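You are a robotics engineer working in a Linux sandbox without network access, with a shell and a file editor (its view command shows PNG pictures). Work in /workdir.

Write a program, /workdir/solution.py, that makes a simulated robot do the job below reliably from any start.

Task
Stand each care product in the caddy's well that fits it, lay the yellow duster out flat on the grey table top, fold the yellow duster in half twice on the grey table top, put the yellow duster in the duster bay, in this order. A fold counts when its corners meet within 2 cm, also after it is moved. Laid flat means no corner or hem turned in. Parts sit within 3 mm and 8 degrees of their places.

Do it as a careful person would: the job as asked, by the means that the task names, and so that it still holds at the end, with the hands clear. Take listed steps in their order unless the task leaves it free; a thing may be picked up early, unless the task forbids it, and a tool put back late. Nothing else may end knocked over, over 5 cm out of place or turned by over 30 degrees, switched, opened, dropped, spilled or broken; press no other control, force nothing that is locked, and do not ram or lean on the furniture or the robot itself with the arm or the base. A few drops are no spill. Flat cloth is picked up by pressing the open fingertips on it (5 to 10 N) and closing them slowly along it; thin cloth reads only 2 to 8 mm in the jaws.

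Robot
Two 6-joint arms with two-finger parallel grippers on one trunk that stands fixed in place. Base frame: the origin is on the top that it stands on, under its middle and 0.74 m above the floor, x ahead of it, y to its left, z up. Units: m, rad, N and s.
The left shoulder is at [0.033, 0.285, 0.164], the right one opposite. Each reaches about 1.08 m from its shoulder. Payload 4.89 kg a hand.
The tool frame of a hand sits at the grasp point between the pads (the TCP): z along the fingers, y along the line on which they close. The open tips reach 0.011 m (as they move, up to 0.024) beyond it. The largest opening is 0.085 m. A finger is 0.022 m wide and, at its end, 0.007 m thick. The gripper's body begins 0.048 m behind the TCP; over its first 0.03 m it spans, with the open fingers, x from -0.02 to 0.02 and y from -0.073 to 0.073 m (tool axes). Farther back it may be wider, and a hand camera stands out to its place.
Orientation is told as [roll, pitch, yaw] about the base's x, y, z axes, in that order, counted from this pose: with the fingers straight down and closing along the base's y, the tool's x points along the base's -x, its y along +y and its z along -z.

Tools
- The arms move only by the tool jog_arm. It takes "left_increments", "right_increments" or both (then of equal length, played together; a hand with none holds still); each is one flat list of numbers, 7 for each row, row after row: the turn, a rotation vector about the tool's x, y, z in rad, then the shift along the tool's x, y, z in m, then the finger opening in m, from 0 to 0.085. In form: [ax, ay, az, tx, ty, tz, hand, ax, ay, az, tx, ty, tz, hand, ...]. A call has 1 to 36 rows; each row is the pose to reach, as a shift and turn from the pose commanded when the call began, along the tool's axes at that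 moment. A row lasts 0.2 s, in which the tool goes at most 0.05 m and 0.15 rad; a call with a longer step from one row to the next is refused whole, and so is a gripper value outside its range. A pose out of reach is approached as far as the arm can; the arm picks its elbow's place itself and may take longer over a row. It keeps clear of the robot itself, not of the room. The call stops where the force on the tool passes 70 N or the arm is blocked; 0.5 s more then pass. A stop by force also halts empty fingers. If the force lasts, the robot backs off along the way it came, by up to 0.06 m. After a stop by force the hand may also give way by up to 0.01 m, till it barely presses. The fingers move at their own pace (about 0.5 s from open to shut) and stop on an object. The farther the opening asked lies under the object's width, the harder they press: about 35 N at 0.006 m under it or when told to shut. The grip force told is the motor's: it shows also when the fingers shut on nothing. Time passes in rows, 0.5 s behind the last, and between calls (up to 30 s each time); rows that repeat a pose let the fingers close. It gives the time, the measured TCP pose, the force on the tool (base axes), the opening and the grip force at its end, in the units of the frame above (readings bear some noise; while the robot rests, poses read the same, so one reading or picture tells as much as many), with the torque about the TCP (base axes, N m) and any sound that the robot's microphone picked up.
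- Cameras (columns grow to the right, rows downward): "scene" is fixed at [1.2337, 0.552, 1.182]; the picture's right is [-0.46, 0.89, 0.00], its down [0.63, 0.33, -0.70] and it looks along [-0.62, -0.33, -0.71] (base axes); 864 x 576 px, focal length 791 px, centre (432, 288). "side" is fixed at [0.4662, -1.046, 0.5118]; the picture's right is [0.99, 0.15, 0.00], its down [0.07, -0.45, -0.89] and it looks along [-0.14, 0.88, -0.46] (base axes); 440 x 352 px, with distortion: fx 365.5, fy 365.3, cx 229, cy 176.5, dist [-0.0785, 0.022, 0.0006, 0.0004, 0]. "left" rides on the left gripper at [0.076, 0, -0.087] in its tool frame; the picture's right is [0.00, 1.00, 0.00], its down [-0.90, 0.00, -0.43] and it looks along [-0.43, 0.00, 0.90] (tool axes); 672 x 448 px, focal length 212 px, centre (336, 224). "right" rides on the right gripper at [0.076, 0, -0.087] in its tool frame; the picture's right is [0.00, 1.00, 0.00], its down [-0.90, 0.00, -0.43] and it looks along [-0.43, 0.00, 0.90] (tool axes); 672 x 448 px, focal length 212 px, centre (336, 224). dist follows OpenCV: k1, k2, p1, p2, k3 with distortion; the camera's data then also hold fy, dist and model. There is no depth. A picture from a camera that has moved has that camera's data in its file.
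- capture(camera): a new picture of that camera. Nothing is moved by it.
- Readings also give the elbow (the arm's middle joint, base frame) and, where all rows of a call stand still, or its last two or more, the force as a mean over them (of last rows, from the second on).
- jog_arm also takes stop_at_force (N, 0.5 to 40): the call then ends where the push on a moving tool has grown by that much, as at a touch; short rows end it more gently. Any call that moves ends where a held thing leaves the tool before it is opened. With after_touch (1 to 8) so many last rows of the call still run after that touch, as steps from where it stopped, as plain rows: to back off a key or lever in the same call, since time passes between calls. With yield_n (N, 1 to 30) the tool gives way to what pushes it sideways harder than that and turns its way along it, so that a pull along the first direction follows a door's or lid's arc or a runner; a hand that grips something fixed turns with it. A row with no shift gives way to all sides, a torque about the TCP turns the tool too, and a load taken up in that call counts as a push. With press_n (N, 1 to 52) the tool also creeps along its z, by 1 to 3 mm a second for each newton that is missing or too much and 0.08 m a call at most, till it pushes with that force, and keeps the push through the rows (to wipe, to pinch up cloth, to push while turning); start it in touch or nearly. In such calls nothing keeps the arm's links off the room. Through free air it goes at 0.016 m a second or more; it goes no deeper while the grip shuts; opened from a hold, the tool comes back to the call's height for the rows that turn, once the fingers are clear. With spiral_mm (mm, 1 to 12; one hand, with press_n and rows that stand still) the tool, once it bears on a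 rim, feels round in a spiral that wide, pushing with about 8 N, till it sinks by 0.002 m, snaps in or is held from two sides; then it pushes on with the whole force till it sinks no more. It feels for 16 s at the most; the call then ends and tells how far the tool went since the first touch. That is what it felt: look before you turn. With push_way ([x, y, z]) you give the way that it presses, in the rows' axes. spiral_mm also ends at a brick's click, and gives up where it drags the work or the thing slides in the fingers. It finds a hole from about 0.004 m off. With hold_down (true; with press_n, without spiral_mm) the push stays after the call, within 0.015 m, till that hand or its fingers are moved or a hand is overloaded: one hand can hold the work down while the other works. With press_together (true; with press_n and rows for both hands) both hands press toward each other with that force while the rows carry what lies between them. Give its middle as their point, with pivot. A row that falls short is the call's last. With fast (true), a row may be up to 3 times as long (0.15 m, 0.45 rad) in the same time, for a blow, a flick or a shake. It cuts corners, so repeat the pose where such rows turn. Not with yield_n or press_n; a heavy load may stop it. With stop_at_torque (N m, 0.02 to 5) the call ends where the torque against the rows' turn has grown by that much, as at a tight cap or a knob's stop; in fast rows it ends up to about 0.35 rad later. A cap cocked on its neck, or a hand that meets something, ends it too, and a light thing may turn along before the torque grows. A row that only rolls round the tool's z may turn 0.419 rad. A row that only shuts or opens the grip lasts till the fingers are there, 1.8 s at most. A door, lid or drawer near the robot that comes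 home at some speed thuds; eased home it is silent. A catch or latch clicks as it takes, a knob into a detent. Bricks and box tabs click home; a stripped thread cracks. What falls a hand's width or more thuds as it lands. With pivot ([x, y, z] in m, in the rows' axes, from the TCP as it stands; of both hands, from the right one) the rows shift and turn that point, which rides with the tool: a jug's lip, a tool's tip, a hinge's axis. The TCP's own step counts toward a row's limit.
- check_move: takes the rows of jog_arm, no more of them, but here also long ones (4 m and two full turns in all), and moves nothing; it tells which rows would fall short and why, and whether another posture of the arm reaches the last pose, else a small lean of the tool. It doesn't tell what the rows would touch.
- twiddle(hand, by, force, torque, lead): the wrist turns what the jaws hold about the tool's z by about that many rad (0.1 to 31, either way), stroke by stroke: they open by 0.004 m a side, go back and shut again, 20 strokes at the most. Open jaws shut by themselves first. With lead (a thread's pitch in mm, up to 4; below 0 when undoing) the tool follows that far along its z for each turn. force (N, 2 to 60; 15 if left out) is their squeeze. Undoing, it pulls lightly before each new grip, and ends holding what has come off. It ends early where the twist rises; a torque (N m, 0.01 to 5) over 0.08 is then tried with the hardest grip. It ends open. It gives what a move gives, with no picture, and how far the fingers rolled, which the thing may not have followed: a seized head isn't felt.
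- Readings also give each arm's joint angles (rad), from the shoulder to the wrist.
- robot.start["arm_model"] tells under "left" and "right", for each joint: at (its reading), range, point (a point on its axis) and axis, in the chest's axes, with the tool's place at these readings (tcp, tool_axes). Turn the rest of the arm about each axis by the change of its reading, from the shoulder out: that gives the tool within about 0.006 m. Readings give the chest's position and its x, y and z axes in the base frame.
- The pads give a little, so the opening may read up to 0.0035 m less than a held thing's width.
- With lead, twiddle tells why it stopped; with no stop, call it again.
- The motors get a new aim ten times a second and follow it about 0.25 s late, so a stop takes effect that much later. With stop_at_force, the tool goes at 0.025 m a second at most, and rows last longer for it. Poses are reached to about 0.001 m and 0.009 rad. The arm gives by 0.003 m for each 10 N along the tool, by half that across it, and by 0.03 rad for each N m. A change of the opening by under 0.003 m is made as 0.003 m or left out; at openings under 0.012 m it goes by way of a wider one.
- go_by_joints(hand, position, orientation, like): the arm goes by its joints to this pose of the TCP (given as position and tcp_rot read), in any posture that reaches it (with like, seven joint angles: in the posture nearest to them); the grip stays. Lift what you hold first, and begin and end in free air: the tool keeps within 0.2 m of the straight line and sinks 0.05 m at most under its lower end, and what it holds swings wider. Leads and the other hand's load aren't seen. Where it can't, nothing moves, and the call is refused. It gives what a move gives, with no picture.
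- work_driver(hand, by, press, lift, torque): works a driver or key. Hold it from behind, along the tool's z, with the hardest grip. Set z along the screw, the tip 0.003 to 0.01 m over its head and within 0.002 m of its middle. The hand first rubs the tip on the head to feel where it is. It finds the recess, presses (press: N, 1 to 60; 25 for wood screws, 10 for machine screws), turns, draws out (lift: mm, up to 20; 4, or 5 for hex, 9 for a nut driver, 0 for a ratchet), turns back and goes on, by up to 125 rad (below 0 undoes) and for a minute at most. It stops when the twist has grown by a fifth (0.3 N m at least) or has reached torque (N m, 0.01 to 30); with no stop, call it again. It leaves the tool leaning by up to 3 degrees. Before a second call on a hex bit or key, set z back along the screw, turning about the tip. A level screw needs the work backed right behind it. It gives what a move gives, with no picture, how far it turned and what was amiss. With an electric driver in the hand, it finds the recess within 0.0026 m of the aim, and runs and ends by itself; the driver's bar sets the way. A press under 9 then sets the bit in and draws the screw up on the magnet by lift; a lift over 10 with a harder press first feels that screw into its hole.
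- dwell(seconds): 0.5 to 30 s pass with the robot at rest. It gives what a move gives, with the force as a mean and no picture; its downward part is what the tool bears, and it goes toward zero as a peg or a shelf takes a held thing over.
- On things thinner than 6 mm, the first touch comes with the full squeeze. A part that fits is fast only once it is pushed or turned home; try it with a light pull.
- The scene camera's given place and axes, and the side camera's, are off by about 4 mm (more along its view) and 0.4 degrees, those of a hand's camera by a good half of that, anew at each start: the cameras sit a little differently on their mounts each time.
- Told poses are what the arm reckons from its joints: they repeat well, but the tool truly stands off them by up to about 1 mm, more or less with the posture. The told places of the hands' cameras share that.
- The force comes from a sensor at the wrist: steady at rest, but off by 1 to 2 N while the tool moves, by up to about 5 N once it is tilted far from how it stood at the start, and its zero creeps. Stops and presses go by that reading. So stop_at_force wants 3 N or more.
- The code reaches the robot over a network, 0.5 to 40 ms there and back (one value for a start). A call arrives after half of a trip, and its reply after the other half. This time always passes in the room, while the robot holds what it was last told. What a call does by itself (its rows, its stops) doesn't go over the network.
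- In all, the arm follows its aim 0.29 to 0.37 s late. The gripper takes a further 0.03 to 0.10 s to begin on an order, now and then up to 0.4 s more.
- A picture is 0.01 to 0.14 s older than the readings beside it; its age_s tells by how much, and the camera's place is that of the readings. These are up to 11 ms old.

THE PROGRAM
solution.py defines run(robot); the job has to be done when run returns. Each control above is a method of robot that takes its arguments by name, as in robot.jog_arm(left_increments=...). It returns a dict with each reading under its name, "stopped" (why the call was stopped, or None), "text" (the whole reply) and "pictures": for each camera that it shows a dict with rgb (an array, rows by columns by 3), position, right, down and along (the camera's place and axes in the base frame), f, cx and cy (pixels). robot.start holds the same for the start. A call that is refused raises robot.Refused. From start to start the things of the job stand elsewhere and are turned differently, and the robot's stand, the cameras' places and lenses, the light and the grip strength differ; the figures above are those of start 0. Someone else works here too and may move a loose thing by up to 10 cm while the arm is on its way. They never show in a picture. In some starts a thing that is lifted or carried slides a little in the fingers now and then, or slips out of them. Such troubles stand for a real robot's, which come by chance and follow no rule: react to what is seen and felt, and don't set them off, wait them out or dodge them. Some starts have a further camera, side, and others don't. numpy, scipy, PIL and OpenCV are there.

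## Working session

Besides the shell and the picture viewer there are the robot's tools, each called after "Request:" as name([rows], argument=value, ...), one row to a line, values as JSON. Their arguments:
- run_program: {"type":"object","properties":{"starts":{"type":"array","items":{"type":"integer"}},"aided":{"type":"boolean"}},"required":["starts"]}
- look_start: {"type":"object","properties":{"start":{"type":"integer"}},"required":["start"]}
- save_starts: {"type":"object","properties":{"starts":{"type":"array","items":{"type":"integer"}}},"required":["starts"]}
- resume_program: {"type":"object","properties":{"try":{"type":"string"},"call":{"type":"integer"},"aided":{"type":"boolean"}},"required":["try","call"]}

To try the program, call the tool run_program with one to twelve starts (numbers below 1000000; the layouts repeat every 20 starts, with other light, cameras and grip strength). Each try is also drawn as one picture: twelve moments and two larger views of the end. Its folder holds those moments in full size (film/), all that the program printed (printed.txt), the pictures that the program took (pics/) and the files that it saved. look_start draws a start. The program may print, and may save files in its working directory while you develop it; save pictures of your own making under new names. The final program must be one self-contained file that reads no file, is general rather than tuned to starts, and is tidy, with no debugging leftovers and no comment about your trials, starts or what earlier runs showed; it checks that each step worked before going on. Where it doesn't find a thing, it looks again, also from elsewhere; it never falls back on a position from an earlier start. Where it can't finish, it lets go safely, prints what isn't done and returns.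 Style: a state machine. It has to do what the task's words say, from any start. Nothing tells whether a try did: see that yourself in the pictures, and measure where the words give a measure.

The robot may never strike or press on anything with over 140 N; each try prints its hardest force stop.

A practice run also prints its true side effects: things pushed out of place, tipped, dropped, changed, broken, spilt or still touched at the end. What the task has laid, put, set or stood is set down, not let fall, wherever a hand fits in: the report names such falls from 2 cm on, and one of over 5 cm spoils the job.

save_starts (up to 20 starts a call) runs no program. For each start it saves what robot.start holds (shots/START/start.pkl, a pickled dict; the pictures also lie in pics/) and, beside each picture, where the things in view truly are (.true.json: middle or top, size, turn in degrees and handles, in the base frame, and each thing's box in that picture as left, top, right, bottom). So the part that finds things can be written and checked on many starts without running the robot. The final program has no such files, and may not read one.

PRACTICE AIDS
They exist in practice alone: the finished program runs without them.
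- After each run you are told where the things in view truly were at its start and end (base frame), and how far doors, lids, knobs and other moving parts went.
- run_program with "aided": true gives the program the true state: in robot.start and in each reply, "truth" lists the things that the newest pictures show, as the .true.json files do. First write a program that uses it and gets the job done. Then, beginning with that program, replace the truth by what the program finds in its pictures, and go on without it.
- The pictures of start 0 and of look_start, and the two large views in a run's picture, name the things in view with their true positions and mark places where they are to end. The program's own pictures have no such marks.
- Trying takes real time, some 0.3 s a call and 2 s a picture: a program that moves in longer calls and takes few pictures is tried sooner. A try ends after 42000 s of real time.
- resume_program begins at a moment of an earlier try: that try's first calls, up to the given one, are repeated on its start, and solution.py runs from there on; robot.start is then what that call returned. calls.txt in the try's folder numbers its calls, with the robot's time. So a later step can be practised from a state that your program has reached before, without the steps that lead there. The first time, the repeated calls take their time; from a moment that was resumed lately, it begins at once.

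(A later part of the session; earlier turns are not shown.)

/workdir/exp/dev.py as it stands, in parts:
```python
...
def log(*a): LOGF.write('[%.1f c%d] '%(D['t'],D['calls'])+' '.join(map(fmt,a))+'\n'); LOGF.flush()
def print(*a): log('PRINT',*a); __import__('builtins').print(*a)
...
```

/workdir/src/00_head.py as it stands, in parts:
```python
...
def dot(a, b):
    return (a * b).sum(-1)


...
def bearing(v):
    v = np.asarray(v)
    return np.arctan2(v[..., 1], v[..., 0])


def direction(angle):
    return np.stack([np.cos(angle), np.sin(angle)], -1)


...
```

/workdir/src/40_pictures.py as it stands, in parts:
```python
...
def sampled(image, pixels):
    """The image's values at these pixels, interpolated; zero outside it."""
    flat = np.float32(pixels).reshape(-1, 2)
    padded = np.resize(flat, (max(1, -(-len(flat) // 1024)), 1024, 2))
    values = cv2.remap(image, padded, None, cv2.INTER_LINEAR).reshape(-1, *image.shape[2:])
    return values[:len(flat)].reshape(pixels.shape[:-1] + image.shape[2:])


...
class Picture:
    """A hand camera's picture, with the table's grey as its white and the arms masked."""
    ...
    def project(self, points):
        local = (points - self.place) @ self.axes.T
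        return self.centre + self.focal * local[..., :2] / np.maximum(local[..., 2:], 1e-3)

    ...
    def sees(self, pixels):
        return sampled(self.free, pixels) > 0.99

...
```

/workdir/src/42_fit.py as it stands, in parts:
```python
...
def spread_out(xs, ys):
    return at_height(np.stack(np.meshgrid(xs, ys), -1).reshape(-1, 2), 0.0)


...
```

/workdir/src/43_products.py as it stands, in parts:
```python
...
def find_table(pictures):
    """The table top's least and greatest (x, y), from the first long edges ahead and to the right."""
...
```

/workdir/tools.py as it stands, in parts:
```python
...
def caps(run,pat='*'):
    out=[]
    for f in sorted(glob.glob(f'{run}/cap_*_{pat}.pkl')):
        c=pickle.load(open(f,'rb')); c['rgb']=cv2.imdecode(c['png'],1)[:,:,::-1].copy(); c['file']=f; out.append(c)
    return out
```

```bash
cd /workdir; cat src/40_pictures.py src/60_scene.py src/90_job.py; grep -n "def find_table" -A45 src/4*.py
```

```text
# ---------------------------------------------------------------- pictures


def sampled(image, pixels):
    """The image's values at these pixels, interpolated; zero outside it."""
    flat = np.float32(pixels).reshape(-1, 2)
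    padded = np.resize(flat, (max(1, -(-len(flat) // 1024)), 1024, 2))
    values = cv2.remap(image, padded, None, cv2.INTER_LINEAR).reshape(-1, *image.shape[2:])
    return values[:len(flat)].reshape(pixels.shape[:-1] + image.shape[2:])


def blurred(image, sigma):
    return cv2.GaussianBlur(image, (0, 0), sigma)


class Picture:
    """A hand camera's picture, with the table's grey as its white and the arms masked."""

    def __init__(self, shot, arms, mount=np.zeros(6)):
        self.shot = shot
        self.focal, self.centre = shot["f"], np.array([shot["cx"], shot["cy"]]) - 0.5
        self.remount(mount)
        rgb = np.asarray(shot["rgb"], np.float32) + 2
        size = rgb.shape[1::-1]
        pixels = np.stack(np.meshgrid(*(np.arange(1.5, n, 4) for n in size)), -1)
        ranges = self.free_ranges(self.rays(pixels), arms)
        self.nearness = cv2.resize(1 / ranges, size)
        self.free = np.float32(self.nearness < 0.25)
        self.colour = rgb / self.table_grey(rgb[2::4, 2::4], self.on_plane(pixels, 0.0), np.isinf(ranges))

    def remount(self, mount):
        """Set the camera's place and axes, corrected by a turn and a shift in its own frame."""
        told = np.array([self.shot[key] for key in ("right", "down", "along")])
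        self.axes = Rotation.from_rotvec(mount[:3]).as_matrix() @ told
        self.place = self.shot["position"] + mount[3:] @ told

    def free_ranges(self, rays, balls):
        """How far each ray goes before it meets one of the balls."""
        centres, radii = balls[0] - self.place, balls[1]
        ahead = (dot(centres, centres) - radii ** 2 > 0.02 ** 2) & (centres @ self.axes[2] > 0)
        centres, radii = np.float32(centres[ahead]), np.float32(radii[ahead])
        met = np.float32(rays) @ centres.T > np.sqrt(dot(centres, centres) - radii ** 2)
        return np.where(met, norm(centres) - radii, np.inf).min(-1, initial=np.inf)

    @staticmethod
    def table_grey(rgb, places, free):
        dull = rgb.min(-1) > 0.68 * rgb.max(-1)
        near = (np.abs(places[..., 0] - 0.28) < 0.25) & (np.abs(places[..., 1]) < 0.55)
        samples = rgb[free & dull & near & (rgb.mean(-1) > 60)]
        return np.median(samples if len(samples) > 200 else rgb[free], 0)

    def project(self, points):
        local = (points - self.place) @ self.axes.T
        return self.centre + self.focal * local[..., :2] / np.maximum(local[..., 2:], 1e-3)

    def rays(self, pixels):
        return unit(at_height((pixels - self.centre) / self.focal, 1.0) @ self.axes)

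    def on_plane(self, pixels, z):
        rays = self.rays(pixels)
        return self.place + rays * ((self.place[2] - z) / np.maximum(-rays[..., 2:], 1e-3))

    def sees(self, pixels):
        return sampled(self.free, pixels) > 0.99

    def shows(self, points):
        """Which points lie in the picture with no arm in front of them."""
        pixels = self.project(points)
        inside = ((pixels > 0) & (pixels < np.subtract(self.free.shape[::-1], 1))).all(-1)
        return inside & (sampled(self.nearness, pixels) * norm(points - self.place) < 0.9)

    @cached_property
    def tints(self):
        """log(red / green), log(blue / green) and log(green) for each pixel."""
        red, green, blue = np.moveaxis(np.log(blurred(self.colour, 0.7) + 0.02), -1, 0)
        return np.dstack([red - green, blue - green, green])

    @cached_property
    def slopes(self):
        """How fast brightness and colour change across and down the picture, in shade as in light."""
        smooth = blurred(self.colour, 0.7)
        level = blurred(self.colour, 2.0) + 0.08
        slopes = []
        for order in ((1, 0), (0, 1)):
            slope = cv2.Scharr(smooth, cv2.CV_32F, *order) / (32 * level)
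            grey = slope.mean(-1, keepdims=True)
            slopes.append(grey + 2.0 * (slope - grey))
        return slopes

    @cached_property
    def grain(self):
        """The edges as a field: twice their direction, with a length of one where they are clear."""
        x, y = self.slopes
        field = np.dstack([dot(y, y) - dot(x, x), -2 * dot(x, y)])
        return blurred(field / (dot(x, x) + dot(y, y) + 0.004)[..., None], 0.8)


def yellowness(colour):
    """Near 0 for the table, up to 0.3 for oak, over 0.4 for the duster."""
    return 1 - colour[..., 2] / np.maximum(colour[..., :2].min(-1), 0.05)


# ---------------------------------------------------------------- what is known of the table

SURE, DOUBTFUL, GONE = 0.32, 0.22, 0.12
CALM = 0.25


class Scene:
    """Takes the pictures and keeps track of table, caddy and products."""

    def __init__(self, hands):
        self.hands = hands
        self.mounts = {hand: np.zeros(6) for hand in HANDS}
        self.recent = deque(maxlen=8)
        self.table = self.caddy = None
        self.loose, self.last_seen = {}, {}
        self.seated, self.given_up, self.mistaken = [], [], []

    def products(self, without=None):
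        seats = [self.caddy.seat(kind) for kind in self.seated]
        return [product for product in seats + list(self.loose.values()) if product.kind != without]

    def things(self, without=None):
        return [self.caddy] + self.products(without) if self.caddy else []

    @property
    def missing(self):
        return [kind for kind in KINDS if kind not in (*self.loose, *self.seated, *self.given_up)]

    def note(self, product):
        kind = product.kind
        self.forget(kind)
        self.last_seen[kind] = product.middle
        if product.upright and norm(product.origin - self.caddy.seat(kind).origin) < 0.0045:
            self.seated.append(kind)
        else:
            self.loose[kind] = product

    def forget(self, kind):
        self.loose.pop(kind, None)
        self.seated = [other for other in self.seated if other != kind]

    def see(self, hand):
        """A picture from a hand's camera, once the arm has come to rest."""
        hands = self.hands
        time.sleep(CALM)
        shot = hands.call("capture", camera=hand)["pictures"][hand]
        arms = [hands.arm[arm].body(hands.pose(arm), np.clip(hands.width(arm), 0, OPEN)) for arm in HANDS]
        self.recent.append(Picture(shot, joined(*map(whole, arms)), self.mounts[hand]))
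        return self.recent[-1]

    def look_at(self, target, distance, choice=0):
        """Look down on a point with whichever hand can; choice picks another side to look from."""
        hands, things = self.hands, self.things()
        for hand in sorted(HANDS, key=lambda hand: abs(target[1] - 0.08 - hands.arm[hand].foot[1])):
            poses = view_poses(hands, hand, target, distance, things)
            if choice:
                poses = poses[np.abs(poses[:, 4]) > 0.1]
            if len(poses):
                hands.arrange({hand: poses[3 * choice % len(poses)]}, things)
                return self.see(hand)
        raise Trouble("no pose to look from")

    def measure_front(self):
        """Find the table's front edge exactly in the last picture, as the place where its grey ends."""
        picture, xs = self.recent[-1], self.table[1, 0] + np.arange(-0.015, 0.015, 0.0005)
        pixels = picture.project(spread_out(xs, np.arange(-0.25, 0.15, 0.004)).reshape(-1, len(xs), 3))
        colours = sampled(picture.colour, pixels)[picture.sees(pixels).all(1)]
        if len(colours) > 20:
            tints = np.median(colours[..., ::2] / colours[..., 1:2], 0)
            off = norm(tints - tints[:10].mean(0))
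            self.table[1, 0] = xs[np.argmax(off > 0.5 * np.median(off[-16:]))]

    def calibrate(self, hand):
        """Look at the caddy from several sides, which tells how the hand's camera is mounted."""
        hands, things = self.hands, self.things()
        poses = view_poses(hands, hand, self.caddy.to_base(BLOCK_TOP * UP), 0.19, things)
        pictures = []
        while len(poses) and len(pictures) < 3:
            pose, poses = poses[0], poses[np.abs(wrap(poses[:, 3] - poses[0, 3])) > 1.2]
            poses = poses[np.argsort(np.abs(poses[:, 4]) + 0.2 * np.abs(poses[:, 3] - pose[3]))]
            try:
                hands.arrange({hand: pose}, things, lowest=0.09)
            except Trouble:
                continue
            pictures.append(self.see(hand))
        if len(pictures) > 1:
            caddy, mount, met = calibrate(pictures, self.caddy)
            if met > 0.65:
                self.caddy, self.mounts[hand] = caddy, mount

    def refit_caddy(self, picture, held=()):
        """Fit the caddy to a picture, and search for it if it has been moved; tells whether it showed."""
        caddy, met = fit_caddy([picture], self.caddy, self.products() + list(held))
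        if met < 0.55:
            caddy, met = find_caddy([picture], held)
            caddy, met = fit_caddy([picture], caddy, [*map(caddy.seat, self.seated), *held])
        if met >= 0.55:
            self.caddy = caddy
        return met >= 0.55

    def places(self, pictures):
        """Points of the table and the caddy that a product could rest on, as far as they are in view."""
        places = spread_out(*(np.arange(low + 0.01, high, 0.005) for low, high in self.table.T))
        places = places[np.any([picture.sees(picture.project(places)) & (norm(places - picture.place) < 0.6)
                                for picture in pictures], 0)]
        on_block = self.caddy.distance(at_height(places, 0.02)) < 0
        places[:, 2] = np.where(on_block, BLOCK_TOP, np.where(self.caddy.footprint(places) < 0, BAY_FLOOR, 0))
        return places

    def find(self, pictures, tilt=0.0, rise=0.0, slack=0.0):
        """Look in these pictures for the missing products, resting with this tilt."""
        if not self.missing:
            return
        places, found = self.places(pictures) + rise * UP, []
        wells = np.array([self.caddy.seat(kind).origin for kind in KINDS])
        for kind in self.missing:
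            for score, product in sightings(pictures, kind, np.vstack([places, wells]), tilt, self.products(), slack):
                mistakes = sum(old.kind == kind and norm(old.middle - product.middle) < 0.02 for old in self.mistaken)
                found.append((score - 0.06 * mistakes, product))
        for score, product in sorted(found, key=lambda pair: -pair[0]):
            vacant = all(other.distance(product.middle) > 0.004 for other in self.products())
            if score > SURE + 0.04 * slack and vacant and product.kind in self.missing:
                self.note(product)

    def review(self, picture):
        """Check the products that a picture shows plainly, and forget those that are no longer there."""
        for product in self.products():
            others = self.products(product.kind)
            if product.upright and in_plain_view(picture, product, others):
                score, fitted = rated([picture], product, others)
                if score < (GONE if product.kind in self.seated else DOUBTFUL):
                    self.forget(product.kind)
                elif product.kind in self.loose and norm(fitted.origin - product.origin) > 0.005:
                    self.note(fitted)

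    def bare(self, spot, radius):
        """Whether the newest picture of a spot on the table shows no cloth there."""
        points = spot + at_height(radius * np.array([0.5, 1.0])[:, None, None] * direction(np.arange(12) * math.pi / 6), 0.0)
        for picture in reversed(self.recent):
            pixels = picture.project(points)
            if picture.sees(pixels).all():
                return (yellowness(sampled(picture.colour, pixels)) < 0.25).all()
        return False

    def free_spots(self, product, lying=False):
        """Places on the table to put a product for a while, the handiest first."""
        radius = product.kind.height / 2 if lying else product.kind.radius
        spots = spread_out(np.arange(0.24, self.table[1, 0] - 0.08, 0.04), np.arange(-0.42, 0.2, 0.04))
        room = room_gap((spots[:, None] + 0.02 * UP, np.array([radius])), self.things(product.kind))
        costs = (norm(spots[:, :2] - (0.36, -0.12)) + 0.5 * norm(spots[:, :2] - product.middle[:2])
                 + 5 * np.maximum(0.08 - room, 0))
        if product.upright and product.origin[2] < 0.003:
            costs[norm(spots - product.origin) < 0.06] = np.inf
        order = [i for i in np.argsort(costs) if room[i] > 0.03 and np.isfinite(costs[i])]
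        bare = (spots[i] for i in order if self.bare(spots[i], radius + 0.015))
        return [Product(product.kind, spot) for spot in itertools.islice(bare, 8)]


# ---------------------------------------------------------------- the job


class State(Enum):
    SURVEY = auto()
    SEARCH = auto()
    CHOOSE = auto()
    PICK = auto()
    CARRY = auto()
    INSERT = auto()
    SET_DOWN = auto()
    CHECK_WELLS = auto()
    RECOVER_PRODUCT = auto()
    INSPECT = auto()
    HANG = auto()
    OPEN_OUT = auto()
    SPREAD = auto()
    SMOOTH = auto()
    SLIDE = auto()
    FOLD = auto()
    STOW = auto()
    RECOVER_DUSTER = auto()
    FINISH = auto()


class Job:
    """Runs the states; each one checks its own step and names the next."""

    VISITS = {State.SURVEY: 3, State.INSPECT: 70, State.RECOVER_PRODUCT: 25, State.RECOVER_DUSTER: 20}

    def __init__(self, robot):
        self.hands = Hands(robot)
        self.scene = Scene(self.hands)
        products = self.products = ProductSteps(self.hands, self.scene)
        duster = self.duster = DusterSteps(self.hands, self.scene)
        self.product_steps = {
            State.SURVEY: products.survey, State.SEARCH: products.search, State.CHOOSE: products.choose,
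            State.PICK: products.pick, State.CARRY: products.carry, State.INSERT: products.insert,
            State.SET_DOWN: products.set_down, State.CHECK_WELLS: products.check_wells,
            State.RECOVER_PRODUCT: products.recover}
        self.duster_steps = {
            State.INSPECT: duster.inspect, State.HANG: duster.hang, State.OPEN_OUT: duster.open_out,
            State.SPREAD: duster.spread, State.SMOOTH: duster.smooth, State.SLIDE: duster.slide,
            State.FOLD: duster.fold, State.STOW: duster.stow, State.RECOVER_DUSTER: duster.recover}

    def step(self, state):
        try:
            return {**self.product_steps, **self.duster_steps}[state]()
        except Trouble as trouble:
            print(f"{state.name.lower()}: {trouble}")
            return State.RECOVER_PRODUCT if state in self.product_steps else State.RECOVER_DUSTER

    def run(self):
        state, visits = State.SURVEY, Counter()
        while state is not State.FINISH and visits[state] < self.VISITS.get(state, 80):
            visits[state] += 1
            state = self.step(state)
        self.finish()

    def finish(self):
        """Leave the hands empty and clear, and say what is not done."""
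        hands, scene = self.hands, self.scene
        try:
            if self.products.grip:
                self.products.release_crooked(self.products.transfer.hand)
                hands.load = dict.fromkeys(HANDS)
            self.duster.recover()
            hands.arrange({}, scene.things())
        except Trouble as trouble:
            print(f"finish: {trouble}")
        undone = [f"the {kind.name} is not in its well" for kind in KINDS if kind not in scene.seated]
        if not self.duster.stowed:
            undone.append("the duster is not " + ("in its bay" if self.duster.folds == 2 else "folded and in its bay"))
        print("Not done: " + "; ".join(undone) if undone else "Done.")


def run(robot):
    Job(robot).run()
src/43_products.py:4:def find_table(pictures):
src/43_products.py-5-    """The table top's least and greatest (x, y), from the first long edges ahead and to the right."""
src/43_products.py-6-    xs, ys = np.arange(0.25, 0.76, 0.003), np.arange(-0.10, -0.86, -0.003)
src/43_products.py-7-    plane = spread_out(xs, ys).reshape(len(ys), len(xs), 3)
src/43_products.py-8-    edges = []
src/43_products.py-9-    for places, lines, along in ((xs, plane[ys > -0.42].swapaxes(0, 1), (0, 0.003, 0)),
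src/43_products.py-10-                                 (ys, plane[:, xs < 0.48], (0.003, 0, 0))):
src/43_products.py-11-        met, seen = 0.0, 0.0
src/43_products.py-12-        for picture in pictures:
src/43_products.py-13-            pixels = picture.project(lines)
src/43_products.py-14-            heading, free = direction(2 * bearing(picture.project(lines + along) - pixels)), picture.sees(pixels)
src/43_products.py-15-            met, seen = met + (free * dot(sampled(picture.grain, pixels), heading)).sum(1), seen + free.sum(1)
src/43_products.py-16-        straight = met / (seen + 10)
src/43_products.py-17-        edges.append(places[np.argmax(straight > 0.6 * straight.max())])
src/43_products.py-18-    front, right = edges
src/43_products.py-19-    return np.array([[front - TABLE_SIZE[0], right], [front, right + TABLE_SIZE[1]]])
src/43_products.py-20-
src/43_products.py-21-
src/43_products.py-22-def colour_likeness(picture, skin, origins, axes):
src/43_products.py-23-    """For many placings of a product: the area with the right colour, that in view, and all of it."""
src/43_products.py-24-    points, normals, colours = skin
src/43_products.py-25-    eyes = unit(np.einsum("ni,nij->nj", picture.place - origins, axes) - points.mean(0))
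src/43_products.py-26-    areas = eyes @ normals.T
src/43_products.py-27-    placing, index = np.nonzero(areas > 0.3 * norm(normals))
src/43_products.py-28-    pixels = picture.project(origins[placing] + np.einsum("nij,nj->ni", axes[placing], points[index]))
src/43_products.py-29-    middle, spread = np.moveaxis(np.array(list(COLOURS.values()))[colours[index]], 1, 0)
src/43_products.py-30-    off = (sampled(picture.tints, pixels) - middle) / spread
src/43_products.py-31-    area, seen = areas[placing, index], picture.sees(pixels)
src/43_products.py-32-    return np.array([np.bincount(placing, values, len(origins))
src/43_products.py-33-                     for values in (area * seen * np.exp(-dot(off, off) / 4), area * seen, area)])
src/43_products.py-34-
src/43_products.py-35-
src/43_products.py-36-def product_likeness(pictures, product):
src/43_products.py-37-    """How well edges and colours speak for each of a product's placings, from 0 to 1."""
src/43_products.py-38-    kind, origins = product.kind, np.reshape(product.origin, (-1, 3))
src/43_products.py-39-    axes = np.broadcast_to(product.axes, (len(origins), 3, 3))
src/43_products.py-40-    colour = likeness(pictures, colour_likeness, kind.skin, origins, axes)
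src/43_products.py-41-    likely = np.argsort(-colour)[:6000]
src/43_products.py-42-    edges = np.zeros(len(origins))
src/43_products.py-43-    edges[likely] = likeness(pictures, edge_likeness, kind.wire, origins[likely], axes[likely])
src/43_products.py-44-    return np.sqrt(np.maximum(edges, 0) * colour)
src/43_products.py-45-
src/43_products.py-46-
src/43_products.py-47-def fit_product(pictures, product, others, slack=0.0):
src/43_products.py-48-    """Fit a standing or lying product; with slack it may rest higher and aslant, as on cloth."""
src/43_products.py-49-    half = product.kind.height / 2
```

```bash
cd /workdir; cat src/70_stock.py | sed -n 1,110p; cat exp/t_tip.py | head -40; cat tools.py | head -60; cat raw.py
```

```text
# ---------------------------------------------------------------- the steps for the products

CADDY_VIEWS = make_pose([[0.48, 0.33, 0.30], [0.42, 0.45, 0.40], [0.42, 0.20, 0.40]], 0.0, 0.15)
TABLE_VIEWS = np.array([[0.52, -0.28, 0.26, 0.0, 0.1, 0], [0.36, -0.28, 0.26, 0.0, 0.45, 0], [0.42, -0.10, 0.26, 0.3, 0.3, 0]])
SEARCH_POINTS = ((0.42, -0.15), (0.24, -0.42), (0.22, -0.15), (0.42, -0.42), (0.42, 0.15), (0.2, 0.12),
                 (0.42, 0.42), (0.24, 0.45), (0.08, -0.14), (0.08, 0.16), (0.16, -0.56))
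ODD_RESTS = ((math.pi / 2, 0.012), (1.15, 0), (0.75, 0), (0.35, 0), (math.pi / 2, 0.028))
SQUEEZE, LIFT = 0.005, 0.08
WELL_DEPTH = BLOCK_TOP - WELL_FLOOR


class ProductSteps:
    """The states that bring the products into their wells."""

    def __init__(self, hands, scene):
        self.hands, self.scene = hands, scene
        self.transfer = self.grip = None
        self.tries = Counter()

    def survey(self):
        hands, scene = self.hands, self.scene
        hands.parked["right"] = PARKING["right"][-1]
        for view in CADDY_VIEWS:
            hands.arrange({"left": view, "right": TABLE_VIEWS[0]}, [], lowest=0.16)
            caddy, met = find_caddy([scene.see("left")])
            if met > 0.45:
                break
        else:
            raise Trouble("the caddy was not found")
        scene.caddy, pictures = caddy, [scene.see("right")]
        scene.calibrate("left")
        for view in TABLE_VIEWS[1:]:
            hands.arrange({"right": view}, scene.things())
            pictures.append(scene.see("right"))
        scene.calibrate("right")
        for picture in pictures:
            picture.remount(scene.mounts["right"])
        scene.table = find_table(pictures)
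        scene.find(pictures)
        return State.SEARCH

    def search(self):
        """Look for the missing products: where they were last seen, then all over the table, then from other sides."""
        scene, pictures = self.scene, []
        lost = [kind for kind in scene.missing if kind in scene.last_seen][:1]
        views = [(scene.last_seen[kind][:2], side, side == 2 and self.tries[kind, "touched"])
                 for kind in lost for side in range(3)]
        views += [(point, side, side) for side in range(2) for point in SEARCH_POINTS]
        for point, side, thorough in views:
            if not scene.missing:
                break
            try:
                pictures.append(scene.look_at(at_height(point, 0.0), 0.33, side))
            except Trouble:
                continue
            if norm(np.subtract(point, scene.caddy.origin[:2])) < 0.2:
                scene.refit_caddy(pictures[-1])
            scene.review(pictures[-1])
            scene.find(pictures[-2:])
            scene.find(pictures[-2:], math.pi / 2)
            for tilt, rise in ODD_RESTS if thorough else ():
                scene.find(pictures[-3:], tilt, rise, slack=1.0)
        scene.given_up += scene.missing
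        return State.CHOOSE

    def choose(self):
        """Plan the next transfer: into a well if that is possible, else to a free spot."""
        hands, scene = self.hands, self.scene
        if scene.missing:
            return State.SEARCH
        hands.choose_parking(scene.things())
        waiting = [scene.loose[kind] for kind in KINDS if kind in scene.loose and self.tries[kind] < 10]
        waiting.sort(key=lambda product: product.upright)
        if not waiting:
            return State.CHECK_WELLS
        for product in waiting:
            kind, things = product.kind, scene.things(product.kind)
            seat = scene.caddy.seat(kind)
            self.transfer = None
            if product.upright and self.leaves_room(seat, waiting):
                self.transfer = plan_transfer(hands, product, [seat], things)
            if not self.transfer and self.tries[kind, "moved"] < 3:
                self.transfer = (plan_transfer(hands, product, scene.free_spots(product), things)
                                 or plan_transfer(hands, product, self.handier_lies(product), things))
            if self.transfer:
                self.tries[kind] += 1
                return State.PICK
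        if hands.out_of_reach:
            hands.out_of_reach.clear()
            return State.CHOOSE
        return State.CHECK_WELLS

    def handier_lies(self, product):
        """Other ways for a fallen product to lie, from which it can be stood up."""
        spots = [] if product.upright else self.scene.free_spots(product, lying=True)[:3]
        for spot, yaw in itertools.product(spots, np.arange(4) * math.pi / 2):
            foot = at_height(spot.origin[:2] - product.kind.height / 2 * direction(yaw), product.origin[2])
            laid = replace(product, origin=foot, yaw=yaw)
            if plan_transfer(self.hands, laid, [spot], self.scene.things(product.kind)):
                yield laid

    def leaves_room(self, seat, waiting):
        """Whether the lower products can still be put in their wells once this one is in."""
        caddy = self.scene.caddy
        things = [caddy, seat, *map(caddy.seat, self.scene.seated)]
        lower = [caddy.seat(other.kind) for other in waiting if KINDS.index(other.kind) < KINDS.index(seat.kind)]
        return all(any(best_hold(self.hands, "left", other, lean, PLACE_PLAY, things) for lean in STANDING_LEANS[:3])
                   for other in lower)

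    def locate(self, product, pictures):
import sys,glob,pickle,subprocess
exec(''.join(open(f).read() for f in sorted(glob.glob('/workdir/src/[0-9]*.py'))))
import tools
def caddy_of(run):
    L=open(run+'/log.txt').read().splitlines()
    t=[l for l in L if 'refit_caddy' in l]
    if not t: return caddy_of('runs/062_'+run.split('_')[1])
    t=t[-1].split('s ',1)[1].split(' ',1)[1]; return Caddy(np.array(eval(t[:t.index(']')+1])),float(t.split()[-1]))
def pic(c): return Picture(c,c['arms'],c['mount'])
def tip(o,guess,u,v,lo,hi,slope):
    axes=np.array([u,v])
    for _ in range(2):
        local=np.linalg.solve(axes.T,(o.points-guess).T).T
        lines=[]
        for a,b in (local.T,local.T[::-1]):
            near=(a>lo)&(a<hi)&(np.abs(b)<np.minimum(0.025,a+0.004))
            if near.sum()<6: return None
            s,c=np.polyfit(a[near],b[near],1); s2=s*slope; c+=(s-s2)*a[near].mean(); lines.append((s2,c))
        (s1,c1),(s2,c2)=lines
        guess=guess+np.linalg.solve([[-s1,1],[1,-s2]],[c1,c2])@axes
    return guess
if __name__=='__main__':
    import os
    if os.path.exists('/tmp/flats.pkl'): S=pickle.load(open('/tmp/flats.pkl','rb'))
    else:
        S=[]
        for run in sorted(glob.glob('runs/06[0-9]_*')+glob.glob('runs/07[0-9]_*')+glob.glob('runs/08[0-9]_*')):
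            for f in sorted(glob.glob(run+'/cap_*_inspect.pkl')):
                c=pickle.load(open(f,'rb')); d=c['truth'].get('yellow duster',{})
                if d.get('lies_open',0)<0.975 or c['cam'] not in HANDS: continue
                c['rgb']=cv2.imdecode(c['png'],1)[:,:,::-1].copy()
                try: o=TableMap().outline(pic(c),caddy_of(run))
                except Exception as e: print(f,e); continue
                if o.cut<0.01: S.append((f,o,np.array(d['own_corners'])))
        pickle.dump(S,open('/tmp/flats.pkl','wb'))
    S=[s for s in S if s[1].dent<0.01 and s[1].sides.min()>SIDE-.003]; print(len(S))
    def ev(name,fn):
        E=[]
        for f,o,tc in S:
            fr=o.frame
import pickle, glob, json, cv2, numpy as np, os, sys
def load(run, pat='*'):
    out=[]
    for f in sorted(glob.glob(f'{run}/pics/{pat}.json')):
        if 'true' in f: continue
        c=json.load(open(f))
        for k in ('position','right','down','along'): c[k]=np.array(c[k])
        c['rgb']=cv2.imread(f[:-5]+'.png')[:,:,::-1].copy(); c['name']=os.path.basename(f)[:-5]
        out.append(c)
    return out
def grid(ims,cols,path,labels=None,scale=1.0,bgr=False):
    ims=[(i if i.ndim==3 else cv2.cvtColor(i.astype('u1'),cv2.COLOR_GRAY2BGR)) for i in ims]
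    ims=[np.ascontiguousarray(i if bgr else i[:,:,::-1]).copy() for i in ims]
    if scale!=1: ims=[cv2.resize(i,None,fx=scale,fy=scale,interpolation=cv2.INTER_AREA if scale<1 else cv2.INTER_CUBIC) for i in ims]
    h=max(i.shape[0] for i in ims); w=max(i.shape[1] for i in ims)
    rows=(len(ims)+cols-1)//cols
    G=np.zeros((rows*h,cols*w,3),'u1')
    for k,i in enumerate(ims):
        if labels: cv2.putText(i,str(labels[k]),(4,16),0,.5,(0,0,255),1,cv2.LINE_AA)
        G[k//cols*h:k//cols*h+i.shape[0],k%cols*w:k%cols*w+i.shape[1]]=i
    cv2.imwrite(path,G)
if __name__=='__main__':
    run=sorted(glob.glob('runs/'+sys.argv[1]+'*'))[0]
    sel=sys.argv[2] if len(sys.argv)>2 else '*'
    cs=[c for s in sel.split(',') for c in load(run,s)]
    cs=[c for c in cs if not c['name'].startswith('000') or sel!='*']
    cs.sort(key=lambda c:c['name'])
    sc=float(sys.argv[3]) if len(sys.argv)>3 else 1; cols=int(sys.argv[4]) if len(sys.argv)>4 else 3
    ims=[c['rgb'] if c['rgb'].shape[1]==672 else cv2.resize(c['rgb'],(672,448),interpolation=cv2.INTER_AREA) for c in cs]
    grid(ims,cols,'v/g.png',[c['name'] for c in cs],sc)
def proj(c,P):
    Q=np.asarray(P,float)-c['position']; z=Q@c['along']
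    return np.stack([c['cx']+c['f']*(Q@c['right'])/z-.5,c['cy']+c['f']*(Q@c['down'])/z-.5],-1)
def rect(c,x0,x1,y0,y1,z,res):
    X,Y=np.meshgrid(np.arange(x0,x1,res),np.arange(y0,y1,res),indexing='ij')
    uv=proj(c,np.stack([X,Y,0*X+z],-1)).astype('f4')
    return cv2.remap(c['rgb'],uv[...,0],uv[...,1],cv2.INTER_CUBIC)
def caps(run,pat='*'):
    out=[]
    for f in sorted(glob.glob(f'{run}/cap_*_{pat}.pkl')):
        c=pickle.load(open(f,'rb')); c['rgb']=cv2.imdecode(c['png'],1)[:,:,::-1].copy(); c['file']=f; out.append(c)
    return out
"""raw.py cols scale run_start:caps : pictures as they are; optional crop x0,y0,x1,y1 after @"""
import pickle,glob,cv2,numpy as np,sys,tools
ims=[];lab=[]
for spec in sys.argv[3:]:
    spec,*crop=spec.split('@'); run,ns=spec.split(':')
    for n in ns.split(','):
        f=glob.glob('runs/%s/cap_%03d_*.pkl'%(run.replace('_','_start'),int(n)))[0]; c=pickle.load(open(f,'rb')); g=cv2.imdecode(c['png'],1)[:,:,::-1].copy()
        if crop: a,b,x,y=map(int,crop[0].split(',')); g=g[b:y,a:x]
        k=float(sys.argv[2])/g.shape[1]; g=cv2.resize(g,None,fx=k,fy=k,interpolation=cv2.INTER_CUBIC); ims.append((255*(g/255.)**.7).astype('u1')); lab.append(run+'#'+n+' '+c['tag'])
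h=max(i.shape[0] for i in ims); ims=[np.pad(i,((0,h-i.shape[0]),(0,0),(0,0))) for i in ims]
tools.grid(ims,int(sys.argv[1]),'v/g.png',lab)
```

```bash
cd /workdir; python3 raw.py 3 560 083_26:2,6,7; head -30 runs/083_start26/log.txt; ls runs/083_start26 | head -30
```

```text
[0.0 c0] STATE SURVEY
[4.9 c1]   jog 16   l [0.4798, 0.3301, 0.2998, 0.0, 0.148, 0.004] w 0.0852 F [0.2, -0.9, -0.2] r [0.521, -0.2806, 0.2602, -0.005, 0.099, 0.0] w 0.0852 F [-0.2, -0.8, -0.1]
[4.9 c2]   cap 1 left survey
[4.9 c3]   cap 2 right survey
[7.8 c4]   jog 6   l [0.3263, 0.2319, 0.1284, 0.002, 0.002, -0.001] w 0.0852 F [0.5, 0.1, -0.1] r [0.5806, -0.2605, 0.3999, -0.005, 0.0, 0.002] w 0.0852 F [0.2, -0.3, -0.3]
[7.8 c5]   cap 3 left survey
[12.1 c6]   jog 12   l [0.2791, 0.2798, 0.1286, 1.576, 0.0, 0.0] w 0.0852 F [0.2, -0.2, -0.5] r [0.5806, -0.2606, 0.4, -0.005, 0.0, 0.002] w 0.0852 F [0.0, -0.5, -0.4]
[12.1 c7]   cap 4 left survey
[17.9 c8]   jog 24   l [0.2791, 0.1835, 0.128, -1.569, 0.002, -0.004] w 0.0852 F [-0.1, 0.2, -0.7] r [0.5806, -0.2606, 0.4, -0.005, 0.0, 0.002] w 0.0852 F [0.1, -0.3, -0.4]
[17.9 c9]   cap 5 left survey
[17.9 c9]   calibrate 0.3s [0.2789, 0.2301, 0.0] [0.1167, -0.4599, -0.3018, -1.4386, 0.8096, 0.2134] 0.9775
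[21.6 c10]   jog 12   l [0.4999, 0.5003, 0.4, -0.003, 0.0, -0.007] w 0.0852 F [0.5, -0.1, -0.5] r [0.3609, -0.2803, 0.2599, -0.002, 0.45, -0.002] w 0.0852 F [0.7, -1.0, 1.0]
[21.6 c11]   cap 6 right survey
[23.6 c12]   jog 5   l [0.4999, 0.5003, 0.4, -0.003, 0.0, -0.003] w 0.0852 F [0.3, -0.1, -0.5] r [0.4203, -0.0998, 0.2602, 0.293, 0.304, -0.003] w 0.0852 F [0.4, -1.2, 0.4]
[23.6 c13]   cap 7 right survey
[26.4 c14]   jog 9   l [0.4998, 0.5004, 0.3999, -0.003, 0.0, -0.003] w 0.0852 F [0.5, 0.3, -0.4] r [0.3276, 0.23, 0.1284, -0.002, 0.002, 0.0] w 0.0852 F [-0.3, -0.2, 0.2]
[26.4 c15]   cap 8 right survey
[29.9 c16]   jog 12   l [0.4999, 0.5002, 0.4, -0.003, 0.0, -0.005] w 0.0852 F [0.3, 0.1, -0.2] r [0.28, 0.1824, 0.1285, -1.571, 0.003, 0.002] w 0.0852 F [-0.3, 0.6, -0.1]
[29.9 c17]   cap 9 right survey
[37.4 c18]   jog 32   r [0.2664, 0.2383, 0.1384, 2.616, -0.299, 0.003] w 0.0852 F [0.1, -1.0, 0.4]
[37.4 c19]   cap 10 right survey
[37.4 c19]   calibrate 0.3s [0.2802, 0.2287, 0.0] [-0.7175, -0.0825, -2.6681, -0.4354, 0.5987, -1.566] 0.8789
[37.4 c19]   find_table 0.2s [[-0.102, -0.121], [0.598, 1.079]]
[37.4 c19]   find 4.1s [] missing [beeswax tin, paint pot, filler stick, scratch pen, glue bottle, oil bottle, wax brush]
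[37.4 c19] STATE SEARCH
[47.0 c20]   jog 20   l [0.5, 0.5002, 0.4, -0.003, 0.0, -0.005] w 0.0852 F [0.4, 0.4, -0.5] r [0.4475, -0.1499, 0.2394, 0.002, -0.003, 0.004] w 0.0852 F [-0.5, -0.1, 0.0]
[47.0 c21]   cap 11 right search
[47.0 c21]   review 0.0s missing [beeswax tin, paint pot, filler stick, scratch pen, glue bottle, oil bottle, wax brush]
[47.0 c21]   find 1.4s [] missing [beeswax tin, paint pot, filler stick, scratch pen, glue bottle, oil bottle, wax brush]
[47.0 c21]   find 6.4s [1.5708] missing [beeswax tin, paint pot, filler stick, scratch pen, glue bottle, oil bottle, wax brush]
calls.txt
cap_001_survey.pkl
cap_002_survey.pkl
cap_003_survey.pkl
cap_004_survey.pkl
cap_005_survey.pkl
cap_006_survey.pkl
cap_007_survey.pkl
cap_008_survey.pkl
cap_009_survey.pkl
cap_010_survey.pkl
cap_011_search.pkl
cap_012_search.pkl
cap_013_search.pkl
cap_014_search.pkl
cap_015_search.pkl
cap_016_search.pkl
cap_017_search.pkl
cap_018_search.pkl
cap_019_search.pkl
cap_020_search.pkl
cap_021_search.pkl
cap_022_search.pkl
cap_023_search.pkl
cap_024_search.pkl
cap_025_search.pkl
cap_026_search.pkl
cap_027_search.pkl
cap_028_search.pkl
cap_029_search.pkl
```

View /workdir/v/g.png

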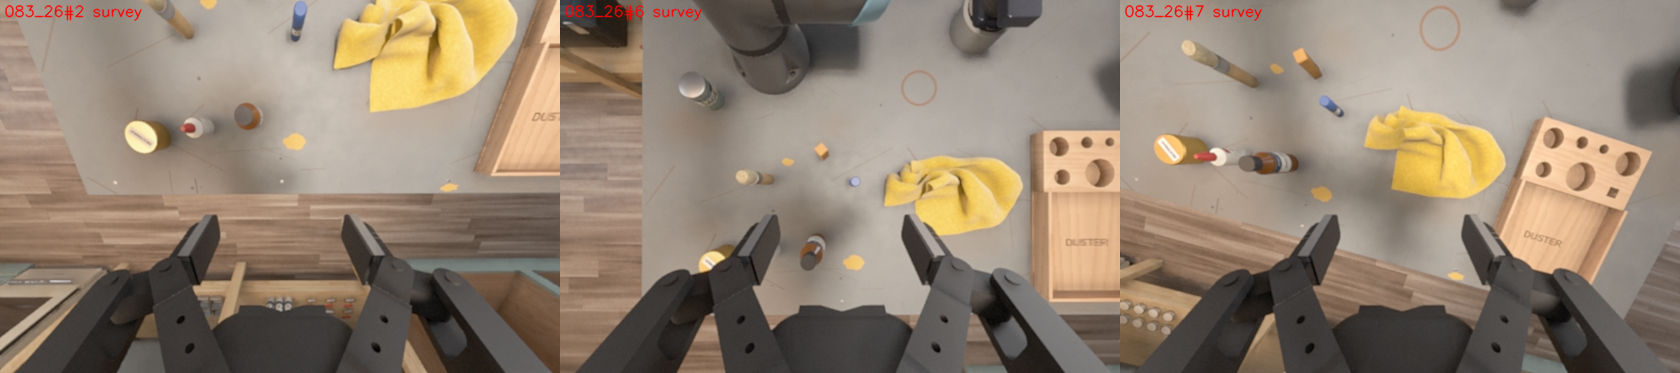

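```bash
cd /workdir; cat > exp/t_table.py <<'E'
import sys,glob,pickle
exec(''.join(open(f).read() for f in sorted(glob.glob('/workdir/src/[0-9]*.py'))))
import tools
def profile(pictures,mask):
    xs, ys = np.arange(0.25, 0.76, 0.003), np.arange(-0.10, -0.86, -0.003)
    plane = spread_out(xs, ys).reshape(len(ys), len(xs), 3); out=[]
    for places, lines, along in ((xs, plane[ys > -0.42].swapaxes(0, 1), (0, 0.003, 0)),(ys, plane[:, xs < 0.48], (0.003, 0, 0))):
        met, seen = 0.0, 0.0
        for picture in pictures:
            pixels = picture.project(lines)
            heading, free = direction(2 * bearing(picture.project(lines + along) - pixels)), picture.sees(pixels)
            met, seen = met + (free * dot(sampled(picture.grain, pixels), heading)).sum(1), seen + free.sum(1)
        out.append((places,met / (seen + 10)))
    return out
seen=set()
for run in sorted(glob.glob('runs/0[4-9][0-9]_start*'),reverse=True):
    k=int(run.split('start')[1])
    if k in seen: continue
    try: cs=[c for c in tools.caps(run,'survey') if c['cam']=='right']
    except Exception: continue
    if len(cs)<4 or 'arms' not in cs[0]: continue
    seen.add(k)
    P=[Picture(c,c['arms'],c['mount']) for c in cs[:3]]
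    L=[l for l in open(run+'/log.txt') if 'calibrate' in l]
    cy=eval(L[0].split('s ',1)[1].split(']',1)[0].split('[',1)[1] if False else '['+L[0].split('[')[2].split(']')[0]+']')[1]
    right=round(cy-0.93,2); front=0.55 if k%20==11 else 0.6
    (xs,a),(ys,b)=profile(P,0)
    print(run,'front true %.2f before %.2f@%.2f after %.2f | right %.2f true %.2f before %.2f@%.2f  (>0.49: %.2f) after %.2f'%(a[abs(xs-front)<.008].max(),a[xs<front-.012].max(),xs[a[xs<front-.012].argmax()],a[xs>front+.012].max(),right,b[abs(ys-right)<.012].max(),b[ys>right+.015].max(),ys[b[ys>right+.015].argmax()],b[(ys>right+.015)&(ys<-.48)].max(initial=0),b[ys<right-.015].max()), find_table(P).round(3).tolist())
E
PYTHONPATH=$PYTHONPATH:/workdir python3 exp/t_table.py
```

```text
runs/083_start38 front true 0.49 before 0.09@0.57 after 0.61 | right -0.50 true 0.38 before 0.05@-0.18  (>0.49: 0.02) after -0.09 [[-0.102, -0.496], [0.598, 0.704]]
runs/083_start36 front true 0.51 before 0.14@0.57 after 0.53 | right -0.50 true 0.44 before 0.05@-0.33  (>0.49: 0.02) after -0.10 [[-0.105, -0.496], [0.595, 0.704]]
runs/083_start33 front true 0.59 before 0.13@0.51 after 0.56 | right -0.60 true 0.42 before 0.17@-0.10  (>0.49: 0.01) after -0.08 [[-0.102, -0.595], [0.598, 0.605]]
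runs/083_start31 front true 0.59 before 0.10@0.45 after 0.55 | right -0.65 true 0.39 before 0.08@-0.18  (>0.49: 0.02) after -0.06 [[-0.15, -0.652], [0.55, 0.548]]
runs/083_start30 front true 0.42 before 0.09@0.28 after 0.59 | right -0.50 true 0.44 before 0.07@-0.14  (>0.49: 0.02) after -0.08 [[-0.102, -0.502], [0.598, 0.698]]
runs/083_start29 front true 0.49 before 0.09@0.46 after 0.62 | right -0.50 true 0.41 before 0.07@-0.12  (>0.49: 0.01) after -0.10 [[-0.102, -0.496], [0.598, 0.704]]
runs/083_start28 front true 0.57 before 0.13@0.50 after 0.55 | right -0.60 true 0.44 before 0.04@-0.27  (>0.49: 0.03) after -0.06 [[-0.105, -0.595], [0.595, 0.605]]
runs/083_start27 front true 0.53 before 0.14@0.51 after 0.59 | right -0.60 true 0.40 before 0.10@-0.14  (>0.49: 0.01) after -0.09 [[-0.102, -0.598], [0.598, 0.602]]
runs/083_start26 front true 0.65 before 0.15@0.27 after 0.52 | right -0.70 true 0.42 before 0.24@-0.12  (>0.49: 0.01) after -0.08 [[-0.102, -0.7], [0.598, 0.5]]
runs/083_start24 front true 0.51 before 0.09@0.33 after 0.55 | right -0.50 true 0.47 before 0.10@-0.18  (>0.49: 0.01) after -0.08 [[-0.099, -0.502], [0.601, 0.698]]
runs/083_start23 front true 0.55 before 0.08@0.58 after 0.54 | right -0.60 true 0.41 before 0.06@-0.15  (>0.49: 0.02) after -0.07 [[-0.105, -0.598], [0.595, 0.602]]
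runs/083_start22 front true 0.58 before 0.13@0.50 after 0.59 | right -0.60 true 0.41 before 0.18@-0.13  (>0.49: 0.01) after -0.06 [[-0.105, -0.595], [0.595, 0.605]]
runs/062_start9 front true 0.45 before 0.09@0.47 after 0.60 | right -0.50 true 0.48 before 0.09@-0.13  (>0.49: 0.02) after -0.08 [[-0.099, -0.502], [0.601, 0.698]]
runs/062_start6 front true 0.66 before 0.14@0.27 after 0.57 | right -0.70 true 0.53 before 0.23@-0.12  (>0.49: 0.02) after -0.09 [[-0.105, -0.7], [0.595, 0.5]]
runs/062_start5 front true 0.57 before 0.12@0.51 after 0.54 | right -0.65 true 0.31 before 0.13@-0.15  (>0.49: 0.09) after -0.06 [[-0.102, -0.646], [0.598, 0.554]]
runs/062_start19 front true 0.57 before 0.08@0.42 after 0.56 | right -0.60 true 0.37 before 0.05@-0.22  (>0.49: 0.01) after -0.09 [[-0.105, -0.595], [0.595, 0.605]]
runs/062_start18 front true 0.51 before 0.10@0.51 after 0.58 | right -0.50 true 0.41 before 0.04@-0.17  (>0.49: 0.02) after -0.10 [[-0.099, -0.496], [0.601, 0.704]]
runs/062_start17 front true 0.62 before 0.15@0.51 after 0.56 | right -0.60 true 0.50 before 0.20@-0.10  (>0.49: 0.02) after -0.10 [[-0.099, -0.598], [0.601, 0.602]]
runs/062_start15 front true 0.49 before 0.11@0.50 after 0.54 | right -0.60 true 0.45 before 0.08@-0.13  (>0.49: 0.01) after -0.07 [[-0.105, -0.595], [0.595, 0.605]]
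runs/062_start14 front true 0.46 before 0.08@0.51 after 0.52 | right -0.50 true 0.32 before 0.06@-0.20  (>0.49: 0.01) after -0.08 [[-0.099, -0.493], [0.601, 0.707]]
runs/062_start12 front true 0.52 before 0.08@0.57 after 0.57 | right -0.50 true 0.47 before 0.08@-0.16  (>0.49: 0.01) after -0.09 [[-0.105, -0.493], [0.595, 0.707]]
runs/062_start11 front true 0.64 before 0.10@0.29 after 0.58 | right -0.65 true 0.35 before 0.10@-0.18  (>0.49: 0.02) after -0.06 [[-0.156, -0.646], [0.544, 0.554]]
runs/062_start1 front true 0.60 before 0.16@0.27 after 0.57 | right -0.65 true 0.34 before 0.03@-0.23  (>0.49: 0.02) after -0.05 [[-0.099, -0.652], [0.601, 0.548]]
runs/062_start0 front true 0.53 before 0.08@0.57 after 0.65 | right -0.55 true 0.37 before 0.09@-0.40  (>0.49: 0.02) after -0.08 [[-0.102, -0.544], [0.598, 0.656]]
```

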